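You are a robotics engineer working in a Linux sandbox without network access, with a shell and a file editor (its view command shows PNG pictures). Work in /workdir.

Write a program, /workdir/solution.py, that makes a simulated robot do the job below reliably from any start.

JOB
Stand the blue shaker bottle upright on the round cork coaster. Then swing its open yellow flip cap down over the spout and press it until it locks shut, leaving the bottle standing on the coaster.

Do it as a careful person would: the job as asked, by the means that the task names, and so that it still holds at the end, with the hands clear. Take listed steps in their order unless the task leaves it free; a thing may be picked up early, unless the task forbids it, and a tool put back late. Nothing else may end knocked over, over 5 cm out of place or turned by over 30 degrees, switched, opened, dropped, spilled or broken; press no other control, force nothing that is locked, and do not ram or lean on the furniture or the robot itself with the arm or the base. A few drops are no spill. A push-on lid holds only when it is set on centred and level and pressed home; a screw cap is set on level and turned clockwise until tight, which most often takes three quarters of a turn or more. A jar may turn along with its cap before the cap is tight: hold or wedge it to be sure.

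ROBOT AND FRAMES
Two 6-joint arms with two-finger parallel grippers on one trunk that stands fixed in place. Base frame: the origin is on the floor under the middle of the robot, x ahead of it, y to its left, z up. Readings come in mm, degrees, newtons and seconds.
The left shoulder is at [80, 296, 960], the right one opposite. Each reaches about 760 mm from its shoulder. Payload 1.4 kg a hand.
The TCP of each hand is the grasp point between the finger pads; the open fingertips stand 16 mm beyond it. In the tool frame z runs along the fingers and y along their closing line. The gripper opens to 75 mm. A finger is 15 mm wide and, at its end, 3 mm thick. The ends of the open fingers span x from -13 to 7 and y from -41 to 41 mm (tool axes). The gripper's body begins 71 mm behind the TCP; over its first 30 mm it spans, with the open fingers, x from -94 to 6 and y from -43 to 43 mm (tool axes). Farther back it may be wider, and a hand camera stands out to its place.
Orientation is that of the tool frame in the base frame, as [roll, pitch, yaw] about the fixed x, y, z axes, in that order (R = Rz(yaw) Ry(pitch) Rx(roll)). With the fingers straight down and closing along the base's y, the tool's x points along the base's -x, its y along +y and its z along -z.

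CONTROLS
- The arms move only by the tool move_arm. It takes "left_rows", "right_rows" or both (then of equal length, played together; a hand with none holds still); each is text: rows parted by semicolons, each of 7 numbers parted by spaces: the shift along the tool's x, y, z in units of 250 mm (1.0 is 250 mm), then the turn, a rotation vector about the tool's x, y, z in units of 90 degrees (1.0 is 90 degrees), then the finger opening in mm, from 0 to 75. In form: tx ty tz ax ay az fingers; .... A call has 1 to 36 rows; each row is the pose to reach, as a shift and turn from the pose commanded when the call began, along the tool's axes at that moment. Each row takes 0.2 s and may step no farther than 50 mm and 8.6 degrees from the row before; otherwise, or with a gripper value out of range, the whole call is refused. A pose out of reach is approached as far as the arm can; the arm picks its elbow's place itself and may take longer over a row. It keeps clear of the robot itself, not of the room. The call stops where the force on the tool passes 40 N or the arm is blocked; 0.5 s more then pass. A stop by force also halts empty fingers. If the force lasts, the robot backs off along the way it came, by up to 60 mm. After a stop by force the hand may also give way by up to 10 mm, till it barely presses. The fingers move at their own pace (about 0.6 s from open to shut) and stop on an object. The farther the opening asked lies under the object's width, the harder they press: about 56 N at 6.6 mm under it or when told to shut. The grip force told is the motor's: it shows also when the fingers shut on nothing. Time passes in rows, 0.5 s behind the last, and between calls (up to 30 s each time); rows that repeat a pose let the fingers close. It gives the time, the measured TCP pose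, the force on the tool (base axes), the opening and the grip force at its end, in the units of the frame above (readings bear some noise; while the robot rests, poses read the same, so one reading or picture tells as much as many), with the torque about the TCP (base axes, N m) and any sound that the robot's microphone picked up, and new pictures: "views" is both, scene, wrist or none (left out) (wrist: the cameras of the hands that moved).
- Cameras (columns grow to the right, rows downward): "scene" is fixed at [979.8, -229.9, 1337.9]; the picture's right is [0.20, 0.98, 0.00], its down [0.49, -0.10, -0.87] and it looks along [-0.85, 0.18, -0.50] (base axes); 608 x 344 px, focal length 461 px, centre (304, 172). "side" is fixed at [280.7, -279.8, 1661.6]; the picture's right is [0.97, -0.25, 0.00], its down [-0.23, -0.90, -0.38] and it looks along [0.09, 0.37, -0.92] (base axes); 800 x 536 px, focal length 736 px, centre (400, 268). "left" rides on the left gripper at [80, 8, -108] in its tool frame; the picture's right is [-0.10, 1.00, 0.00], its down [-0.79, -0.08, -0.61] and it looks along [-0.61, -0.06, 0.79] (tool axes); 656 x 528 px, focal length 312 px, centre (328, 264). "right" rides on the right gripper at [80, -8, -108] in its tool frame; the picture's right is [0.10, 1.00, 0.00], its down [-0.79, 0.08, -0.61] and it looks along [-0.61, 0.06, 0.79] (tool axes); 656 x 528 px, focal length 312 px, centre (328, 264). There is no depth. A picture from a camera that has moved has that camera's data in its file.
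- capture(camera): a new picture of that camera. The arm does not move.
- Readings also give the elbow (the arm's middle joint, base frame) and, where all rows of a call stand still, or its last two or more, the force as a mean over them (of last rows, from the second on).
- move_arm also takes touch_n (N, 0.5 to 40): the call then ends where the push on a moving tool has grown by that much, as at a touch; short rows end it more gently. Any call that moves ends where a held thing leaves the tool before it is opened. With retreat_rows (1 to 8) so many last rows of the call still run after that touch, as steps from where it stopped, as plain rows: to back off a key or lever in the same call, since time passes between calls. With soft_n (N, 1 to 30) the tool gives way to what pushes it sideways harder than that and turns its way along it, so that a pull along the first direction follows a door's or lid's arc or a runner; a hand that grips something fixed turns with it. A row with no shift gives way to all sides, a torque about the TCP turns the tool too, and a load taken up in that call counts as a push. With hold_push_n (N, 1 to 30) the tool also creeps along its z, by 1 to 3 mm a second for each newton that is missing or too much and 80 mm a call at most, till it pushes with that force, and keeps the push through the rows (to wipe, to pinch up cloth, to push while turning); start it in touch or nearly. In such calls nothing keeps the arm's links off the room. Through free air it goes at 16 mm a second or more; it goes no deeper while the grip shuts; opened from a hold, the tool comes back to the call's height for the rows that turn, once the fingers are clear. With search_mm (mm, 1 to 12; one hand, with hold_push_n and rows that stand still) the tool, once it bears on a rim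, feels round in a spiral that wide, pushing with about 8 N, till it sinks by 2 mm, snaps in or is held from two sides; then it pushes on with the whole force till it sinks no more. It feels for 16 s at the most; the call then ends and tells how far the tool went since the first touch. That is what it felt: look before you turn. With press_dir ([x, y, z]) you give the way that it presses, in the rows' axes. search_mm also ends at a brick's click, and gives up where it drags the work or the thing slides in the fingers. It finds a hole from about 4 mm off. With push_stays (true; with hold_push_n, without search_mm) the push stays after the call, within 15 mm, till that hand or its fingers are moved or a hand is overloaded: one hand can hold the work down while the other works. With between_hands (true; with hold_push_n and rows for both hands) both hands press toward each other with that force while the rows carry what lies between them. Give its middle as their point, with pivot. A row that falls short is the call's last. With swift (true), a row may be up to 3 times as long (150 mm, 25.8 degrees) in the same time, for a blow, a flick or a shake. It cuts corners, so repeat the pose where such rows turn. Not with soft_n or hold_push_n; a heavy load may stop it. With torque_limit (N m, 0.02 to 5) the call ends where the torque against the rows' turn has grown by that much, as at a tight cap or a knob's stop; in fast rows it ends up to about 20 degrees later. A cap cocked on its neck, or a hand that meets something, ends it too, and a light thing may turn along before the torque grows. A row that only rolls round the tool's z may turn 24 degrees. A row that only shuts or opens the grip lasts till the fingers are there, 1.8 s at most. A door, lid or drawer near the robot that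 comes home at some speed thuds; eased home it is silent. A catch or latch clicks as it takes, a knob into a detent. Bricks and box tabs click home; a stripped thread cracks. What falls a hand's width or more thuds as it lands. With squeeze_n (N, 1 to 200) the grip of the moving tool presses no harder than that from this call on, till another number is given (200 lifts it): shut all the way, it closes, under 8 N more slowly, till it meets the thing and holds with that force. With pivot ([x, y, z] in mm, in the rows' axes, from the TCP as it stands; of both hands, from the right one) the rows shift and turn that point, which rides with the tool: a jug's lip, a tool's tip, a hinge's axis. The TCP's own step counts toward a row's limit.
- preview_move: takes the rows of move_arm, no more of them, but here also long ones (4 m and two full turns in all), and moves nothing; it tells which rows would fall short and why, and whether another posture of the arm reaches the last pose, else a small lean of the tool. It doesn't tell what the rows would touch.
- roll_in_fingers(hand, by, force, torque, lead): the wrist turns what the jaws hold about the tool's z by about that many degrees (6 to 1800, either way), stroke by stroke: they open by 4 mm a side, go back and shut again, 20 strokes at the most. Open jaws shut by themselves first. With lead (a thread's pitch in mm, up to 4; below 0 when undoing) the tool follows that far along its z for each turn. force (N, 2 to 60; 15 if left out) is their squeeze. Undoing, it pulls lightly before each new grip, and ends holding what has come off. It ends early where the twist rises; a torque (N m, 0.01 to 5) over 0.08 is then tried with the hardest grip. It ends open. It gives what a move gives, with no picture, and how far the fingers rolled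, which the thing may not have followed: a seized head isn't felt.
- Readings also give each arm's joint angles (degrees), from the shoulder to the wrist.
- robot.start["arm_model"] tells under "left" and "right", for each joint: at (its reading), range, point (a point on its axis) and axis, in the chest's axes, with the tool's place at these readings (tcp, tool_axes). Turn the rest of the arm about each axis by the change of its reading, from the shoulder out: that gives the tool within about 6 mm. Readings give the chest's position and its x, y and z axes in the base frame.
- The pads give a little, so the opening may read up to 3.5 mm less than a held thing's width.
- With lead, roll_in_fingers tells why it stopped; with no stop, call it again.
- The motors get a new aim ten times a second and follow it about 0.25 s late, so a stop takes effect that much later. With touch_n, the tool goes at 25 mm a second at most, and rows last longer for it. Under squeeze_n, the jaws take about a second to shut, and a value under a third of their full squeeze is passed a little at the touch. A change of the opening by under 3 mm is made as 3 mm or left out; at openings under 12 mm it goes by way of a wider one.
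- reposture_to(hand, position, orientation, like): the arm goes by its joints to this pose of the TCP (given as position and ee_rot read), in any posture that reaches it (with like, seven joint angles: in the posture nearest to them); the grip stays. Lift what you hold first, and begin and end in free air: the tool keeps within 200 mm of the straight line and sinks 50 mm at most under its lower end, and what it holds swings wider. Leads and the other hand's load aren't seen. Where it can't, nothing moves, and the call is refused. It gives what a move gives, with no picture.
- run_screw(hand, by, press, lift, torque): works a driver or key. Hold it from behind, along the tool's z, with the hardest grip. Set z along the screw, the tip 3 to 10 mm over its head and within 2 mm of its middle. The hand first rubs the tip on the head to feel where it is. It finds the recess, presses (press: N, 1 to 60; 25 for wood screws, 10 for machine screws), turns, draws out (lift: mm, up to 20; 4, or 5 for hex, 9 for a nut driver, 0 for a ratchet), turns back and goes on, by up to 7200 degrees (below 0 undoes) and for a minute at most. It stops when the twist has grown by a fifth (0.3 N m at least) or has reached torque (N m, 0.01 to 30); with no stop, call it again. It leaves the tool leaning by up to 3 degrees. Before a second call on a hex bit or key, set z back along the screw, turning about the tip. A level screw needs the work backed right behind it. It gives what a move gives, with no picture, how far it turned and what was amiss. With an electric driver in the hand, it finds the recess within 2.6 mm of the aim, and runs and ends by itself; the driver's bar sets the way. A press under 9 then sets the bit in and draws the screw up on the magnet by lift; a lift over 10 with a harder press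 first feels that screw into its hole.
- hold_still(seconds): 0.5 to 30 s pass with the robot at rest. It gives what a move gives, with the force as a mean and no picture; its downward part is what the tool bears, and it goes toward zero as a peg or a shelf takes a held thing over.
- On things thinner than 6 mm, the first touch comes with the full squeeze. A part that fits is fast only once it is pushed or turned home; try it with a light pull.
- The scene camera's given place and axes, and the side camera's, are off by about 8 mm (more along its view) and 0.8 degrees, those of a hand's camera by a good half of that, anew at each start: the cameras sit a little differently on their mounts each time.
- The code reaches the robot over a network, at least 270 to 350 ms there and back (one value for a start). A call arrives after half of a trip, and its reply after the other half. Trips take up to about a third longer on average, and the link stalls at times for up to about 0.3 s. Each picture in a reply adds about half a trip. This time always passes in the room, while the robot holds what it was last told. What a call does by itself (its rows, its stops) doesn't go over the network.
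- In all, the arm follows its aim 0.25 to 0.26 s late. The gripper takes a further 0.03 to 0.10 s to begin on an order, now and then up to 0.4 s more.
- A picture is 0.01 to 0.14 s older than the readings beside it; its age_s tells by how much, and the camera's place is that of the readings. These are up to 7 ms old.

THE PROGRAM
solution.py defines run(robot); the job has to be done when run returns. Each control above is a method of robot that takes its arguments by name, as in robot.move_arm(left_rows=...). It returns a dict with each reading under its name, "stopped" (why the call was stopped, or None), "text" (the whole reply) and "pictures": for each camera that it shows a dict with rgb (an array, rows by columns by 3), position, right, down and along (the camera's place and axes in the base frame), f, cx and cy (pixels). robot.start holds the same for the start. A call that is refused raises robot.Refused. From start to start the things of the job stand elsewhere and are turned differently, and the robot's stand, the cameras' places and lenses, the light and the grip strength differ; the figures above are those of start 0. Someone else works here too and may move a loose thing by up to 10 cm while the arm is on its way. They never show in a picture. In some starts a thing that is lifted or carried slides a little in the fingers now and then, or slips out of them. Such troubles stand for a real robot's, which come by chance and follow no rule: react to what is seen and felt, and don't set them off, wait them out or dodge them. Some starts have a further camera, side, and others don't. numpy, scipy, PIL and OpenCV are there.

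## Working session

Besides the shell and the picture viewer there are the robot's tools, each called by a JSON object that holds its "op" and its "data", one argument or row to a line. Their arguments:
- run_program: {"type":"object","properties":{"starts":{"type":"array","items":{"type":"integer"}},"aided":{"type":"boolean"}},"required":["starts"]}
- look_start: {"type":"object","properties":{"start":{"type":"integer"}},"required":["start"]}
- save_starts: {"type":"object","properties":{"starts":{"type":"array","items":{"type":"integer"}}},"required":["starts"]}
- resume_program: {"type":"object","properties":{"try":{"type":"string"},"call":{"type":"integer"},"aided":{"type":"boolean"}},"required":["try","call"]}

Start 0 reads:
clock: 0.0
left_position: [389.8, 223.8, 886.4]
left_ee_rot: [179.8, 0.7, -180.0]
left_wrist_force: [0.2, 1.0, 0.3]
left_ft_torque: [0.01, -0.02, 0.02]
left_gripper_width: 75.0
left_grip_force: 0.0
left_joint angles: [11.7, 26.1, 0.0, 93.7, 59.5, 90.3, 11.7]
left_elbow: [193.0, 272.0, 1197.0]
right_position: [397.5, -302.7, 884.5]
right_ee_rot: [-179.7, 0.1, 180.0]
right_wrist_force: [-0.1, -0.5, -0.3]
right_ft_torque: [-0.02, 0.02, 0.02]
right_gripper_width: 75.0
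right_grip_force: 0.1
right_joint angles: [-0.3, 26.8, 0.0, 93.3, 59.9, 90.3, -0.2]
right_elbow: [199.0, -301.0, 1196.1]
chest position: [0.1, -0.1, 960.1]
chest axes: [[1.0, 0.0, 0.0], [0.0, 1.0, 0.0], [0.0, 0.0, 1.0]]
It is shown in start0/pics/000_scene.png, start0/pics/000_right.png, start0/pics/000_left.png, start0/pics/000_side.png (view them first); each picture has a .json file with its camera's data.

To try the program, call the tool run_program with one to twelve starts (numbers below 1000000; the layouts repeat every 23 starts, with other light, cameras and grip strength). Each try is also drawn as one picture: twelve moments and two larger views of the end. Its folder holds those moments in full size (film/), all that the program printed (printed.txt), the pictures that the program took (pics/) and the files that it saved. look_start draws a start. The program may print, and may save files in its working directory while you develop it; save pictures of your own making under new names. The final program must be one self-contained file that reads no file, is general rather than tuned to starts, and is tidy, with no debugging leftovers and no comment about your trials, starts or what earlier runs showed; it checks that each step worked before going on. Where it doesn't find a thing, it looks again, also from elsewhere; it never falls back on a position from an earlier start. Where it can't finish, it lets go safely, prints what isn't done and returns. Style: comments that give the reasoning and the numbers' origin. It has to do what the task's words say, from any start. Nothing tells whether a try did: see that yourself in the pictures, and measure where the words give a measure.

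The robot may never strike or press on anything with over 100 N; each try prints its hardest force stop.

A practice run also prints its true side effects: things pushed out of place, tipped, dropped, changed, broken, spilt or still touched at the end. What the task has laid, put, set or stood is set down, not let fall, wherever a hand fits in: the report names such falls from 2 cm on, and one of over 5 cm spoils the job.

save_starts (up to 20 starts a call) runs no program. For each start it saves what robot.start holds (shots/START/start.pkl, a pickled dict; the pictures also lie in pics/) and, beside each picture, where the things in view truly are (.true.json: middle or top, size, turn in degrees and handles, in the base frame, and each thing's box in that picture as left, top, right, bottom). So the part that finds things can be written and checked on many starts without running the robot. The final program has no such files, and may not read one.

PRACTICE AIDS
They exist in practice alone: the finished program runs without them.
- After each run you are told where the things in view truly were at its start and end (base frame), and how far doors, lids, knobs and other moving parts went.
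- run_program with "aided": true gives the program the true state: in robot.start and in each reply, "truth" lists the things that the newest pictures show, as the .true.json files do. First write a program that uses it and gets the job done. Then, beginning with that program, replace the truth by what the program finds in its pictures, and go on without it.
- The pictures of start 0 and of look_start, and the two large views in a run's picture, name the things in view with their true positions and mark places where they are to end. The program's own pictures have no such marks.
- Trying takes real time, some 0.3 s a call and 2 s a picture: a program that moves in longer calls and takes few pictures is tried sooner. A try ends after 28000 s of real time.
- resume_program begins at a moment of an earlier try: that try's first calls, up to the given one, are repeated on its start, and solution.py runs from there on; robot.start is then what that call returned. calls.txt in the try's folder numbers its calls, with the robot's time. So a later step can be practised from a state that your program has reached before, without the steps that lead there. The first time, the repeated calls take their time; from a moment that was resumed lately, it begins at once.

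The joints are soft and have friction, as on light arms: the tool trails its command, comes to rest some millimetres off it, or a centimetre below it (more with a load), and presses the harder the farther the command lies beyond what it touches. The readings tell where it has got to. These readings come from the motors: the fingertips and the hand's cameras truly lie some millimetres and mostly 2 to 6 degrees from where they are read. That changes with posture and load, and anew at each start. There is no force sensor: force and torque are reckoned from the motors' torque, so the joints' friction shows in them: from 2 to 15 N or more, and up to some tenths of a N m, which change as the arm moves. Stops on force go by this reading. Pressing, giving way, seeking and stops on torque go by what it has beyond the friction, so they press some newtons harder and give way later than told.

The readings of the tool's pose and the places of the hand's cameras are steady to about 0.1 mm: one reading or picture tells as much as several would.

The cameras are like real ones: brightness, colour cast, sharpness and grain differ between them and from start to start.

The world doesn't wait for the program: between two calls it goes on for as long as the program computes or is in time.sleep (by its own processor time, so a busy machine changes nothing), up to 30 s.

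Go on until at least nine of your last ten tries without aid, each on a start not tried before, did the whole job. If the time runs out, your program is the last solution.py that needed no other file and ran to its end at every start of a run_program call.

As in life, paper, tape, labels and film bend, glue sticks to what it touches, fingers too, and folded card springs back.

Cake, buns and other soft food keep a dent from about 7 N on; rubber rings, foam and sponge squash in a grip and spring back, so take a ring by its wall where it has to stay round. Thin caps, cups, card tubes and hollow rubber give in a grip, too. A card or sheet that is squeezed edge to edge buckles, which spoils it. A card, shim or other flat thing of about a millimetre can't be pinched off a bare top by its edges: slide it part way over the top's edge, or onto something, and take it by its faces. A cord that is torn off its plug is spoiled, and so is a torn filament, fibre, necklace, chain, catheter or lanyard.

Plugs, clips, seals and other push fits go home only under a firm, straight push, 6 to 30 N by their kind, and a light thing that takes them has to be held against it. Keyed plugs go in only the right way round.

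```bash
cd /workdir; ls -laR . | head -50; cat start0/pics/*.json; nproc; free -g; python3 -V
```

```text
.:
total 16
drwxr-xr-x  4 agent agent 4096 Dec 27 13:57 .
drwxr-xr-x 22 root  root  4096 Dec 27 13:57 ..
drwxr-xr-x  2 agent agent 4096 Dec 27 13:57 pics
drwxr-xr-x  3 agent agent 4096 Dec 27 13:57 start0

./pics:
total 8
drwxr-xr-x 2 agent agent 4096 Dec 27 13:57 .
drwxr-xr-x 4 agent agent 4096 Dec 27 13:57 ..

./start0:
total 12
drwxr-xr-x 3 agent agent 4096 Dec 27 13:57 .
drwxr-xr-x 4 agent agent 4096 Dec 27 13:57 ..
drwxr-xr-x 2 agent agent 4096 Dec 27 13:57 pics

./start0/pics:
total 1704
drwxr-xr-x 2 agent agent   4096 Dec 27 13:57 .
drwxr-xr-x 3 agent agent   4096 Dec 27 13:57 ..
-rw-r--r-- 1 agent agent    195 Jan  1  1970 000_left.json
-rw-r--r-- 1 agent agent 494630 Jan  1  1970 000_left.png
-rw-r--r-- 1 agent agent    197 Jan  1  1970 000_right.json
-rw-r--r-- 1 agent agent 380391 Jan  1  1970 000_right.png
-rw-r--r-- 1 agent agent    196 Jan  1  1970 000_scene.json
-rw-r--r-- 1 agent agent 264956 Jan  1  1970 000_scene.png
-rw-r--r-- 1 agent agent    197 Jan  1  1970 000_side.json
-rw-r--r-- 1 agent agent 577133 Jan  1  1970 000_side.png
{"position": [307.8, 231.8, 993.9], "right": [0.0983, 0.9952, 0.0054], "down": [0.7794, -0.0804, 0.6213], "along": [0.6188, -0.057, -0.7836], "f": 311.8, "cx": 328.0, "cy": 264.0, "age_s": 0.045}{"position": [318.4, -308.8, 991.6], "right": [-0.0958, 0.9954, -0.0042], "down": [0.7864, 0.0782, 0.6129], "along": [0.6103, 0.0555, -0.7902], "f": 311.8, "cx": 328.0, "cy": 264.0, "age_s": 0.051}{"position": [979.8, -229.9, 1337.9], "right": [0.2043, 0.9789, 0.0], "down": [0.4907, -0.1024, -0.8653], "along": [-0.8471, 0.1767, -0.5013], "f": 461.0, "cx": 304.0, "cy": 172.0, "age_s": 0.075}{"position": [280.7, -279.8, 1661.6], "right":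 [0.9688, -0.2478, 0.0], "down": [-0.2292, -0.8959, -0.3806], "along": [0.0943, 0.3687, -0.9247], "f": 736.3, "cx": 400.0, "cy": 268.0, "age_s": 0.096}2
               total        used        free      shared  buff/cache   available
Mem:               3           0           3           0           0           3
Swap:              0           0           0
Python 3.13.15
```

View /workdir/start0/pics/000_scene.png

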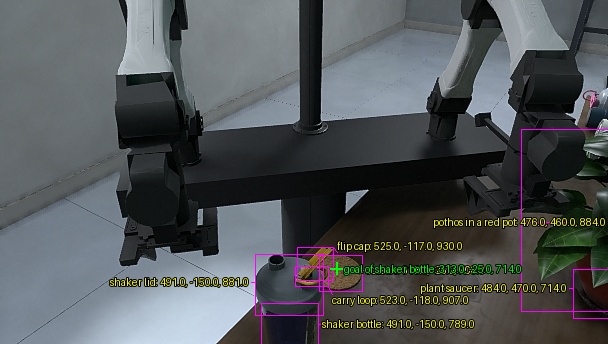

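View /workdir/start0/pics/000_side.png

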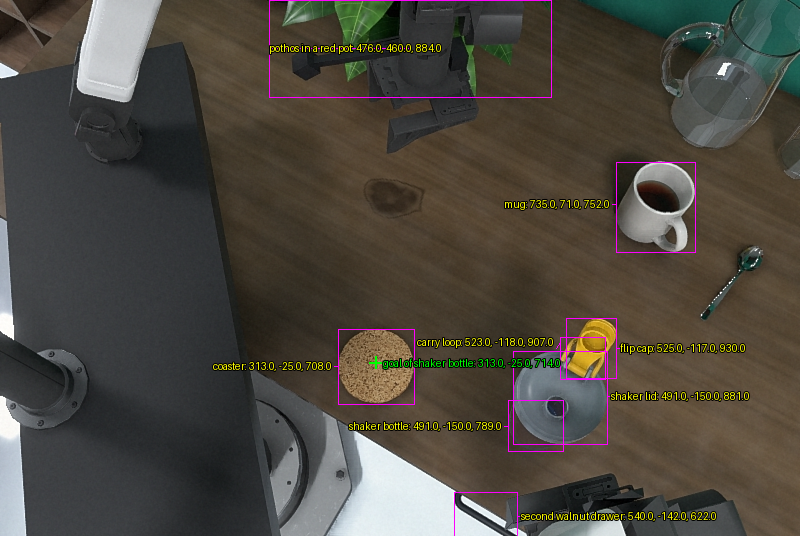

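View /workdir/start0/pics/000_left.png

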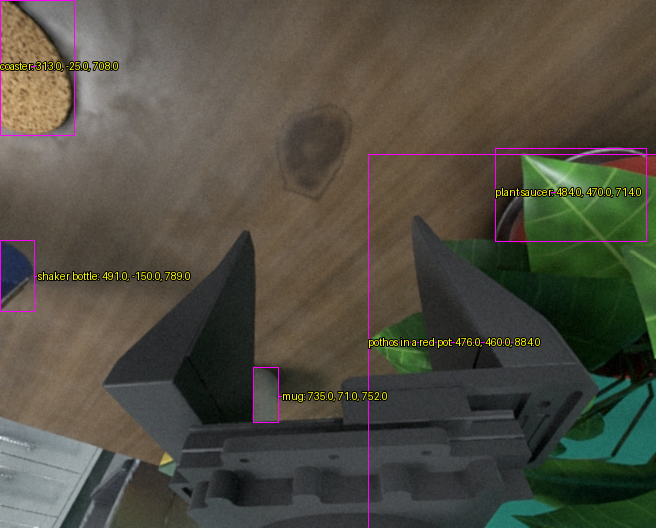

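View /workdir/start0/pics/000_right.png

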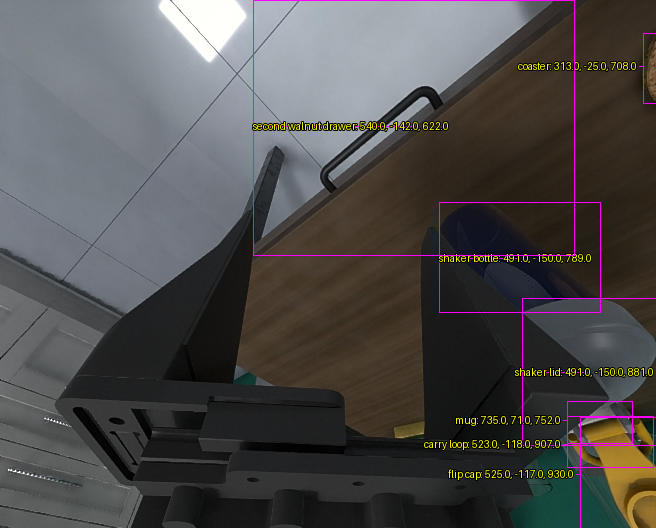

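{"op": "save_starts", "data": {
  "starts": [0,1,2,3,4,5,6,7,8,9,10,11,12,13,14,15,16,17,18,19]
}}

```text
shots/0: start.pkl, pics/000_scene.true.json, pics/000_right.true.json, pics/000_left.true.json, pics/000_side.true.json
shots/1: start.pkl, pics/000_scene.true.json, pics/000_right.true.json, pics/000_left.true.json, pics/000_side.true.json
shots/2: start.pkl, pics/000_scene.true.json, pics/000_right.true.json, pics/000_left.true.json, pics/000_side.true.json
shots/3: start.pkl, pics/000_scene.true.json, pics/000_right.true.json, pics/000_left.true.json, pics/000_side.true.json
shots/4: start.pkl, pics/000_scene.true.json, pics/000_right.true.json, pics/000_left.true.json, pics/000_side.true.json
shots/5: start.pkl, pics/000_scene.true.json, pics/000_right.true.json, pics/000_left.true.json, pics/000_side.true.json
shots/6: start.pkl, pics/000_scene.true.json, pics/000_right.true.json, pics/000_left.true.json, pics/000_side.true.json
shots/7: start.pkl, pics/000_scene.true.json, pics/000_right.true.json, pics/000_left.true.json, pics/000_side.true.json
shots/8: start.pkl, pics/000_scene.true.json, pics/000_right.true.json, pics/000_left.true.json, pics/000_side.true.json
shots/9: start.pkl, pics/000_scene.true.json, pics/000_right.true.json, pics/000_left.true.json, pics/000_side.true.json
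shots/10: start.pkl, pics/000_scene.true.json, pics/000_right.true.json, pics/000_left.true.json, pics/000_side.true.json
shots/11: start.pkl, pics/000_scene.true.json, pics/000_right.true.json, pics/000_left.true.json, pics/000_side.true.json
shots/12: start.pkl, pics/000_scene.true.json, pics/000_right.true.json, pics/000_left.true.json, pics/000_side.true.json
shots/13: start.pkl, pics/000_scene.true.json, pics/000_right.true.json, pics/000_left.true.json, pics/000_side.true.json
shots/14: start.pkl, pics/000_scene.true.json, pics/000_right.true.json, pics/000_left.true.json, pics/000_side.true.json
shots/15: start.pkl, pics/000_scene.true.json, pics/000_right.true.json, pics/000_left.true.json, pics/000_side.true.json
shots/16: start.pkl, pics/000_scene.true.json, pics/000_right.true.json, pics/000_left.true.json, pics/000_side.true.json
shots/17: start.pkl, pics/000_scene.true.json, pics/000_right.true.json, pics/000_left.true.json, pics/000_side.true.json
shots/18: start.pkl, pics/000_scene.true.json, pics/000_right.true.json, pics/000_left.true.json, pics/000_side.true.json
shots/19: start.pkl, pics/000_scene.true.json, pics/000_right.true.json, pics/000_left.true.json, pics/000_side.true.json
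```

```bash
cd /workdir; ls -R shots/0 shots/1; for c in scene side left right; do cat shots/0/pics/000_$c.true.json; echo; done; python3 -c "
import pickle
s=pickle.load(open('shots/0/start.pkl','rb'))
for k,v in s.items():
    if k=='pictures':
        for c,p in v.items(): print(c,{a:(b.shape if a=='rgb' else b) for a,b in p.items()})
    else: print(k,repr(v))
"
```

```text
shots/0:
pics
start.pkl

shots/0/pics:
000_left.json
000_left.png
000_left.true.json
000_right.json
000_right.png
000_right.true.json
000_scene.json
000_scene.png
000_scene.true.json
000_side.json
000_side.png
000_side.true.json

shots/1:
pics
start.pkl

shots/1/pics:
000_left.json
000_left.png
000_left.true.json
000_right.json
000_right.png
000_right.true.json
000_scene.json
000_scene.png
000_scene.true.json
000_side.json
000_side.png
000_side.true.json
{"time_s": 0.0, "things": [{"name": "shaker bottle", "centre": [491.0, -150.0, 789.0], "size": [87.0, 87.0, 168.0], "yaw": -46.0, "tilt": 0, "foot_top_z": [705.0, 873.0], "box": [261, 303, 318, 344]}, {"name": "coaster", "centre": [313.0, -25.0, 708.0], "size": [100.0, 100.0, 6.0], "yaw": -3.0, "tilt": 0, "foot_top_z": [705.0, 711.0], "box": [319, 255, 362, 291]}, {"name": "flip cap", "centre": [525.0, -117.0, 930.0], "handles": [[536.0, -107.0, 956.0]], "moves": "turns", "axis": [-0.69, 0.72, 0.0], "pivot": [509.0, -133.0, 901.0], "now": 120.0, "shut_open": [0.0, 140.0], "box": [297, 247, 333, 280]}, {"name": "shaker lid", "centre": [491.0, -150.0, 881.0], "size": [97.0, 97.0, 50.0], "yaw": -46.0, "tilt": 0, "foot_top_z": [856.0, 906.0], "box": [255, 254, 323, 315]}, {"name": "carry loop", "centre": [523.0, -118.0, 907.0], "moves": "turns", "axis": [-0.69, 0.72, 0.0], "pivot": [509.0, -133.0, 901.0], "now": 80.0, "shut_open": [0.0, 95.0], "box":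 [295, 266, 328, 286]}, {"name": "pothos in a red pot", "centre": [476.0, 460.0, 884.0], "size": [391.0, 365.0, 343.0], "yaw": -45.0, "tilt": 0, "foot_top_z": [713.0, 1056.0], "box": [521, 129, 608, 311]}, {"name": "plant saucer", "centre": [484.0, 470.0, 714.0], "size": [156.0, 152.0, 18.0], "yaw": -45.0, "tilt": 0, "foot_top_z": [705.0, 723.0], "box": [573, 269, 608, 318]}, {"name": "second walnut drawer", "centre": [540.0, -142.0, 622.0], "handles": [[421.0, -261.0, 639.0]], "moves": "slides", "axis": [-0.71, -0.71, 0.0], "now": 0.0, "shut_open": [0.0, 270.0]}, {"name": "mug", "centre": [735.0, 71.0, 752.0], "size": [116.0, 78.0, 95.0], "yaw": -85.0, "tilt": 0, "foot_top_z": [705.0, 800.0], "handles": [[740.0, 17.0, 760.0]]}]}
{"time_s": 0.0, "things": [{"name": "shaker bottle", "centre": [491.0, -150.0, 789.0], "size": [87.0, 87.0, 168.0], "yaw": -46.0, "tilt": 0, "foot_top_z": [705.0, 873.0], "box": [508, 400, 563, 451]}, {"name": "coaster", "centre": [313.0, -25.0, 708.0], "size": [100.0, 100.0, 6.0], "yaw": -3.0, "tilt": 0, "foot_top_z": [705.0, 711.0], "box": [338, 329, 414, 404]}, {"name": "flip cap", "centre": [525.0, -117.0, 930.0], "handles": [[536.0, -107.0, 956.0]], "moves": "turns", "axis": [-0.69, 0.72, 0.0], "pivot": [509.0, -133.0, 901.0], "now": 120.0, "shut_open": [0.0, 140.0], "box": [566, 318, 616, 378]}, {"name": "shaker lid", "centre": [491.0, -150.0, 881.0], "size": [97.0, 97.0, 50.0], "yaw": -46.0, "tilt": 0, "foot_top_z": [856.0, 906.0], "box": [513, 351, 607, 444]}, {"name": "carry loop", "centre": [523.0, -118.0, 907.0], "moves": "turns", "axis": [-0.69, 0.72, 0.0], "pivot": [509.0, -133.0, 901.0], "now": 80.0, "shut_open": [0.0, 95.0], "box": [560, 337, 605, 379]}, {"name": "pothos in a red pot", "centre": [476.0, 460.0, 884.0], "size": [391.0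, 365.0, 343.0], "yaw": -45.0, "tilt": 0, "foot_top_z": [713.0, 1056.0], "box": [269, 0, 551, 97]}, {"name": "plant saucer", "centre": [484.0, 470.0, 714.0], "size": [156.0, 152.0, 18.0], "yaw": -45.0, "tilt": 0, "foot_top_z": [705.0, 723.0]}, {"name": "second walnut drawer", "centre": [540.0, -142.0, 622.0], "handles": [[421.0, -261.0, 639.0]], "moves": "slides", "axis": [-0.71, -0.71, 0.0], "now": 0.0, "shut_open": [0.0, 270.0], "box": [454, 492, 517, 536]}, {"name": "mug", "centre": [735.0, 71.0, 752.0], "size": [116.0, 78.0, 95.0], "yaw": -85.0, "tilt": 0, "foot_top_z": [705.0, 800.0], "handles": [[740.0, 17.0, 760.0]], "box": [616, 162, 695, 252]}]}
{"time_s": 0.0, "things": [{"name": "shaker bottle", "centre": [491.0, -150.0, 789.0], "size": [87.0, 87.0, 168.0], "yaw": -46.0, "tilt": 0, "foot_top_z": [705.0, 873.0], "box": [0, 240, 34, 311]}, {"name": "coaster", "centre": [313.0, -25.0, 708.0], "size": [100.0, 100.0, 6.0], "yaw": -3.0, "tilt": 0, "foot_top_z": [705.0, 711.0], "box": [0, 0, 74, 135]}, {"name": "flip cap", "centre": [525.0, -117.0, 930.0], "handles": [[536.0, -107.0, 956.0]], "moves": "turns", "axis": [-0.69, 0.72, 0.0], "pivot": [509.0, -133.0, 901.0], "now": 120.0, "shut_open": [0.0, 140.0]}, {"name": "shaker lid", "centre": [491.0, -150.0, 881.0], "size": [97.0, 97.0, 50.0], "yaw": -46.0, "tilt": 0, "foot_top_z": [856.0, 906.0]}, {"name": "carry loop", "centre": [523.0, -118.0, 907.0], "moves": "turns", "axis": [-0.69, 0.72, 0.0], "pivot": [509.0, -133.0, 901.0], "now": 80.0, "shut_open": [0.0, 95.0]}, {"name": "pothos in a red pot", "centre": [476.0, 460.0, 884.0], "size": [391.0, 365.0, 343.0], "yaw": -45.0, "tilt": 0, "foot_top_z": [713.0, 1056.0], "box": [368, 154, 656, 528]}, {"name": "plant saucer", "centre": [484.0, 470.0, 714.0], "size": [156.0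, 152.0, 18.0], "yaw": -45.0, "tilt": 0, "foot_top_z": [705.0, 723.0], "box": [495, 148, 646, 241]}, {"name": "second walnut drawer", "centre": [540.0, -142.0, 622.0], "handles": [[421.0, -261.0, 639.0]], "moves": "slides", "axis": [-0.71, -0.71, 0.0], "now": 0.0, "shut_open": [0.0, 270.0]}, {"name": "mug", "centre": [735.0, 71.0, 752.0], "size": [116.0, 78.0, 95.0], "yaw": -85.0, "tilt": 0, "foot_top_z": [705.0, 800.0], "handles": [[740.0, 17.0, 760.0]], "box": [253, 367, 278, 422]}]}
{"time_s": 0.0, "things": [{"name": "shaker bottle", "centre": [491.0, -150.0, 789.0], "size": [87.0, 87.0, 168.0], "yaw": -46.0, "tilt": 0, "foot_top_z": [705.0, 873.0], "box": [439, 202, 600, 312]}, {"name": "coaster", "centre": [313.0, -25.0, 708.0], "size": [100.0, 100.0, 6.0], "yaw": -3.0, "tilt": 0, "foot_top_z": [705.0, 711.0], "box": [643, 33, 656, 103]}, {"name": "flip cap", "centre": [525.0, -117.0, 930.0], "handles": [[536.0, -107.0, 956.0]], "moves": "turns", "axis": [-0.69, 0.72, 0.0], "pivot": [509.0, -133.0, 901.0], "now": 120.0, "shut_open": [0.0, 140.0], "box": [580, 417, 656, 528]}, {"name": "shaker lid", "centre": [491.0, -150.0, 881.0], "size": [97.0, 97.0, 50.0], "yaw": -46.0, "tilt": 0, "foot_top_z": [856.0, 906.0], "box": [522, 298, 656, 445]}, {"name": "carry loop", "centre": [523.0, -118.0, 907.0], "moves": "turns", "axis": [-0.69, 0.72, 0.0], "pivot": [509.0, -133.0, 901.0], "now": 80.0, "shut_open": [0.0, 95.0], "box": [567, 416, 653, 467]}, {"name": "pothos in a red pot", "centre": [476.0, 460.0, 884.0], "size": [391.0, 365.0, 343.0], "yaw": -45.0, "tilt": 0, "foot_top_z": [713.0, 1056.0]}, {"name": "plant saucer", "centre": [484.0, 470.0, 714.0], "size": [156.0, 152.0, 18.0], "yaw": -45.0, "tilt": 0, "foot_top_z": [705.0, 723.0]}, {"name": "second walnut drawer",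 "centre": [540.0, -142.0, 622.0], "handles": [[421.0, -261.0, 639.0]], "moves": "slides", "axis": [-0.71, -0.71, 0.0], "now": 0.0, "shut_open": [0.0, 270.0], "box": [253, 0, 574, 255]}, {"name": "mug", "centre": [735.0, 71.0, 752.0], "size": [116.0, 78.0, 95.0], "yaw": -85.0, "tilt": 0, "foot_top_z": [705.0, 800.0], "handles": [[740.0, 17.0, 760.0]], "box": [567, 401, 632, 443]}]}
stopped None
text 'clock: 0.0\nleft_position: [389.8, 223.8, 886.4]\nleft_ee_rot: [179.8, 0.7, -180.0]\nleft_wrist_force: [0.2, 1.0, 0.3]\nleft_ft_torque: [0.01, -0.02, 0.02]\nleft_gripper_width: 75.0\nleft_grip_force: 0.0\nleft_joint angles: [11.7, 26.1, 0.0, 93.7, 59.5, 90.3, 11.7]\nleft_elbow: [193.0, 272.0, 1197.0]\nright_position: [397.5, -302.7, 884.5]\nright_ee_rot: [-179.7, 0.1, 180.0]\nright_wrist_force: [-0.1, -0.5, -0.3]\nright_ft_torque: [-0.02, 0.02, 0.02]\nright_gripper_width: 75.0\nright_grip_force: 0.1\nright_joint angles: [-0.3, 26.8, 0.0, 93.3, 59.9, 90.3, -0.2]\nright_elbow: [199.0, -301.0, 1196.1]\nchest position: [0.1, -0.1, 960.1]\nchest axes: [[1.0, 0.0, 0.0], [0.0, 1.0, 0.0], [0.0, 0.0, 1.0]]'
clock 0.0
left_position [389.8, 223.8, 886.4]
left_ee_rot [179.8, 0.7, -180.0]
left_wrist_force [0.2, 1.0, 0.3]
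left_ft_torque [0.01, -0.02, 0.02]
left_gripper_width 75.0
left_grip_force 0.0
left_joint angles [11.7, 26.1, 0.0, 93.7, 59.5, 90.3, 11.7]
left_elbow [193.0, 272.0, 1197.0]
right_position [397.5, -302.7, 884.5]
right_ee_rot [-179.7, 0.1, 180.0]
right_wrist_force [-0.1, -0.5, -0.3]
right_ft_torque [-0.02, 0.02, 0.02]
right_gripper_width 75.0
right_grip_force 0.1
right_joint angles [-0.3, 26.8, 0.0, 93.3, 59.9, 90.3, -0.2]
right_elbow [199.0, -301.0, 1196.1]
chest position [0.1, -0.1, 960.1]
chest axes [[1.0, 0.0, 0.0], [0.0, 1.0, 0.0], [0.0, 0.0, 1.0]]
scene {'position': array([ 979.8, -229.9, 1337.9]), 'right': array([0.2043, 0.9789, 0.    ]), 'down': array([ 0.4907, -0.1024, -0.8653]), 'along': array([-0.8471,  0.1767, -0.5013]), 'f': 461.0, 'cx': 304.0, 'cy': 172.0, 'age_s': 0.075, 'rgb': (344, 608, 3)}
right {'position': array([ 318.4, -308.8,  991.6]), 'right': array([-0.0958,  0.9954, -0.0042]), 'down': array([0.7864, 0.0782, 0.6129]), 'along': array([ 0.6103,  0.0555, -0.7902]), 'f': 311.8, 'cx': 328.0, 'cy': 264.0, 'age_s': 0.051, 'rgb': (528, 656, 3)}
left {'position': array([307.8, 231.8, 993.9]), 'right': array([0.0983, 0.9952, 0.0054]), 'down': array([ 0.7794, -0.0804,  0.6213]), 'along': array([ 0.6188, -0.057 , -0.7836]), 'f': 311.8, 'cx': 328.0, 'cy': 264.0, 'age_s': 0.045, 'rgb': (528, 656, 3)}
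side {'position': array([ 280.7, -279.8, 1661.6]), 'right': array([ 0.9688, -0.2478,  0.    ]), 'down': array([-0.2292, -0.8959, -0.3806]), 'along': array([ 0.0943,  0.3687, -0.9247]), 'f': 736.3, 'cx': 400.0, 'cy': 268.0, 'age_s': 0.096, 'rgb': (536, 800, 3)}
arm_model {'left': {'at': [11.67, 26.14, 0.0, 93.71, 59.48, 90.3, 11.68], 'range': [[-148.0, 173.0], [-88.0, 118.0], [0.0, 0.0], [2.0, 175.0], [-88.0, 88.0], [2.0, 178.0], [-118.0, 118.0]], 'point': [[60.0, 300.0, -40.9], [79.6, 295.9, 0.0], [79.6, 295.9, 0.0], [193.5, 272.4, 237.0], [430.8, 223.4, 167.1], [470.4, 215.2, 93.6], [432.1, 223.3, 57.8]], 'axis': [[0.0, 0.0, -1.0], [0.2023, 0.9793, 0.0], [0.0, 0.0, 0.0], [0.2023, 0.9793, 0.0], [0.2023, 0.9793, 0.0], [0.9792, -0.2023, 0.0119], [-0.0127, -0.0028, 0.9999]], 'slides': [False, False, False, False, False, False, False], 'tcp': [389.8, 223.7, -73.7], 'tool_axes': [[-0.9999, -0.0002, -0.0127], [-0.0002, 1.0, 0.0028], [0.0127, 0.0028, -0.9999]]}, 'right': {'at': [-0.27, 26.78, 0.0, 93.27, 59.88, 90.31, -0.23], 'range': [[-148.0, 173.0], [-88.0, 118.0], [0.0, 0.0], [2.0, 175.0], [-88.0, 88.0], [2.0, 178.0], [-118.0, 118.0]], 'point': [[60.0, -300.0, -40.9], [80.0, -300.1, 0.0], [80.0, -300.1, 0.0], [198.9, -300.6, 235.7], [441.1, -301.8, 164.9], [480.6, -302.0, 91.0], [441.2, -302.0, 55.6]], 'axis': [[0.0, 0.0, 1.0], [0.0047, 1.0, 0.0], [0.0, 0.0, 0.0], [0.0047, 1.0, 0.0], [0.0047, 1.0, 0.0], [-1.0, 0.0047, -0.0013], [0.0013, -0.0055, -1.0]], 'slides': [False, False, False, False, False, False, False], 'tcp': [397.4, -302.7, -75.4], 'tool_axes': [[-1.0, 0.0006, -0.0013], [0.0006, 1.0, -0.0055], [0.0013, -0.0055, -1.0]]}}
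```

{"op": "save_starts", "data": {
  "starts": [20,21,22,23,24,25,26,27,28,29,30,31,32,33,34,35,36,37,38,39]
}}

```text
shots/20: start.pkl, pics/000_scene.true.json, pics/000_right.true.json, pics/000_left.true.json, pics/000_side.true.json
shots/21: start.pkl, pics/000_scene.true.json, pics/000_right.true.json, pics/000_left.true.json, pics/000_side.true.json
shots/22: start.pkl, pics/000_scene.true.json, pics/000_right.true.json, pics/000_left.true.json, pics/000_side.true.json
shots/23: start.pkl, pics/000_scene.true.json, pics/000_right.true.json, pics/000_left.true.json, pics/000_side.true.json
shots/24: start.pkl, pics/000_scene.true.json, pics/000_right.true.json, pics/000_left.true.json, pics/000_side.true.json
shots/25: start.pkl, pics/000_scene.true.json, pics/000_right.true.json, pics/000_left.true.json, pics/000_side.true.json
shots/26: start.pkl, pics/000_scene.true.json, pics/000_right.true.json, pics/000_left.true.json, pics/000_side.true.json
shots/27: start.pkl, pics/000_scene.true.json, pics/000_right.true.json, pics/000_left.true.json, pics/000_side.true.json
shots/28: start.pkl, pics/000_scene.true.json, pics/000_right.true.json, pics/000_left.true.json, pics/000_side.true.json
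shots/29: start.pkl, pics/000_scene.true.json, pics/000_right.true.json, pics/000_left.true.json, pics/000_side.true.json
shots/30: start.pkl, pics/000_scene.true.json, pics/000_right.true.json, pics/000_left.true.json, pics/000_side.true.json
shots/31: start.pkl, pics/000_scene.true.json, pics/000_right.true.json, pics/000_left.true.json, pics/000_side.true.json
shots/32: start.pkl, pics/000_scene.true.json, pics/000_right.true.json, pics/000_left.true.json, pics/000_side.true.json
shots/33: start.pkl, pics/000_scene.true.json, pics/000_right.true.json, pics/000_left.true.json, pics/000_side.true.json
shots/34: start.pkl, pics/000_scene.true.json, pics/000_right.true.json, pics/000_left.true.json, pics/000_side.true.json
shots/35: start.pkl, pics/000_scene.true.json, pics/000_right.true.json, pics/000_left.true.json, pics/000_side.true.json
shots/36: start.pkl, pics/000_scene.true.json, pics/000_right.true.json, pics/000_left.true.json, pics/000_side.true.json
shots/37: start.pkl, pics/000_scene.true.json, pics/000_right.true.json, pics/000_left.true.json, pics/000_side.true.json
shots/38: start.pkl, pics/000_scene.true.json, pics/000_right.true.json, pics/000_left.true.json, pics/000_side.true.json
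shots/39: start.pkl, pics/000_scene.true.json, pics/000_right.true.json, pics/000_left.true.json, pics/000_side.true.json
```

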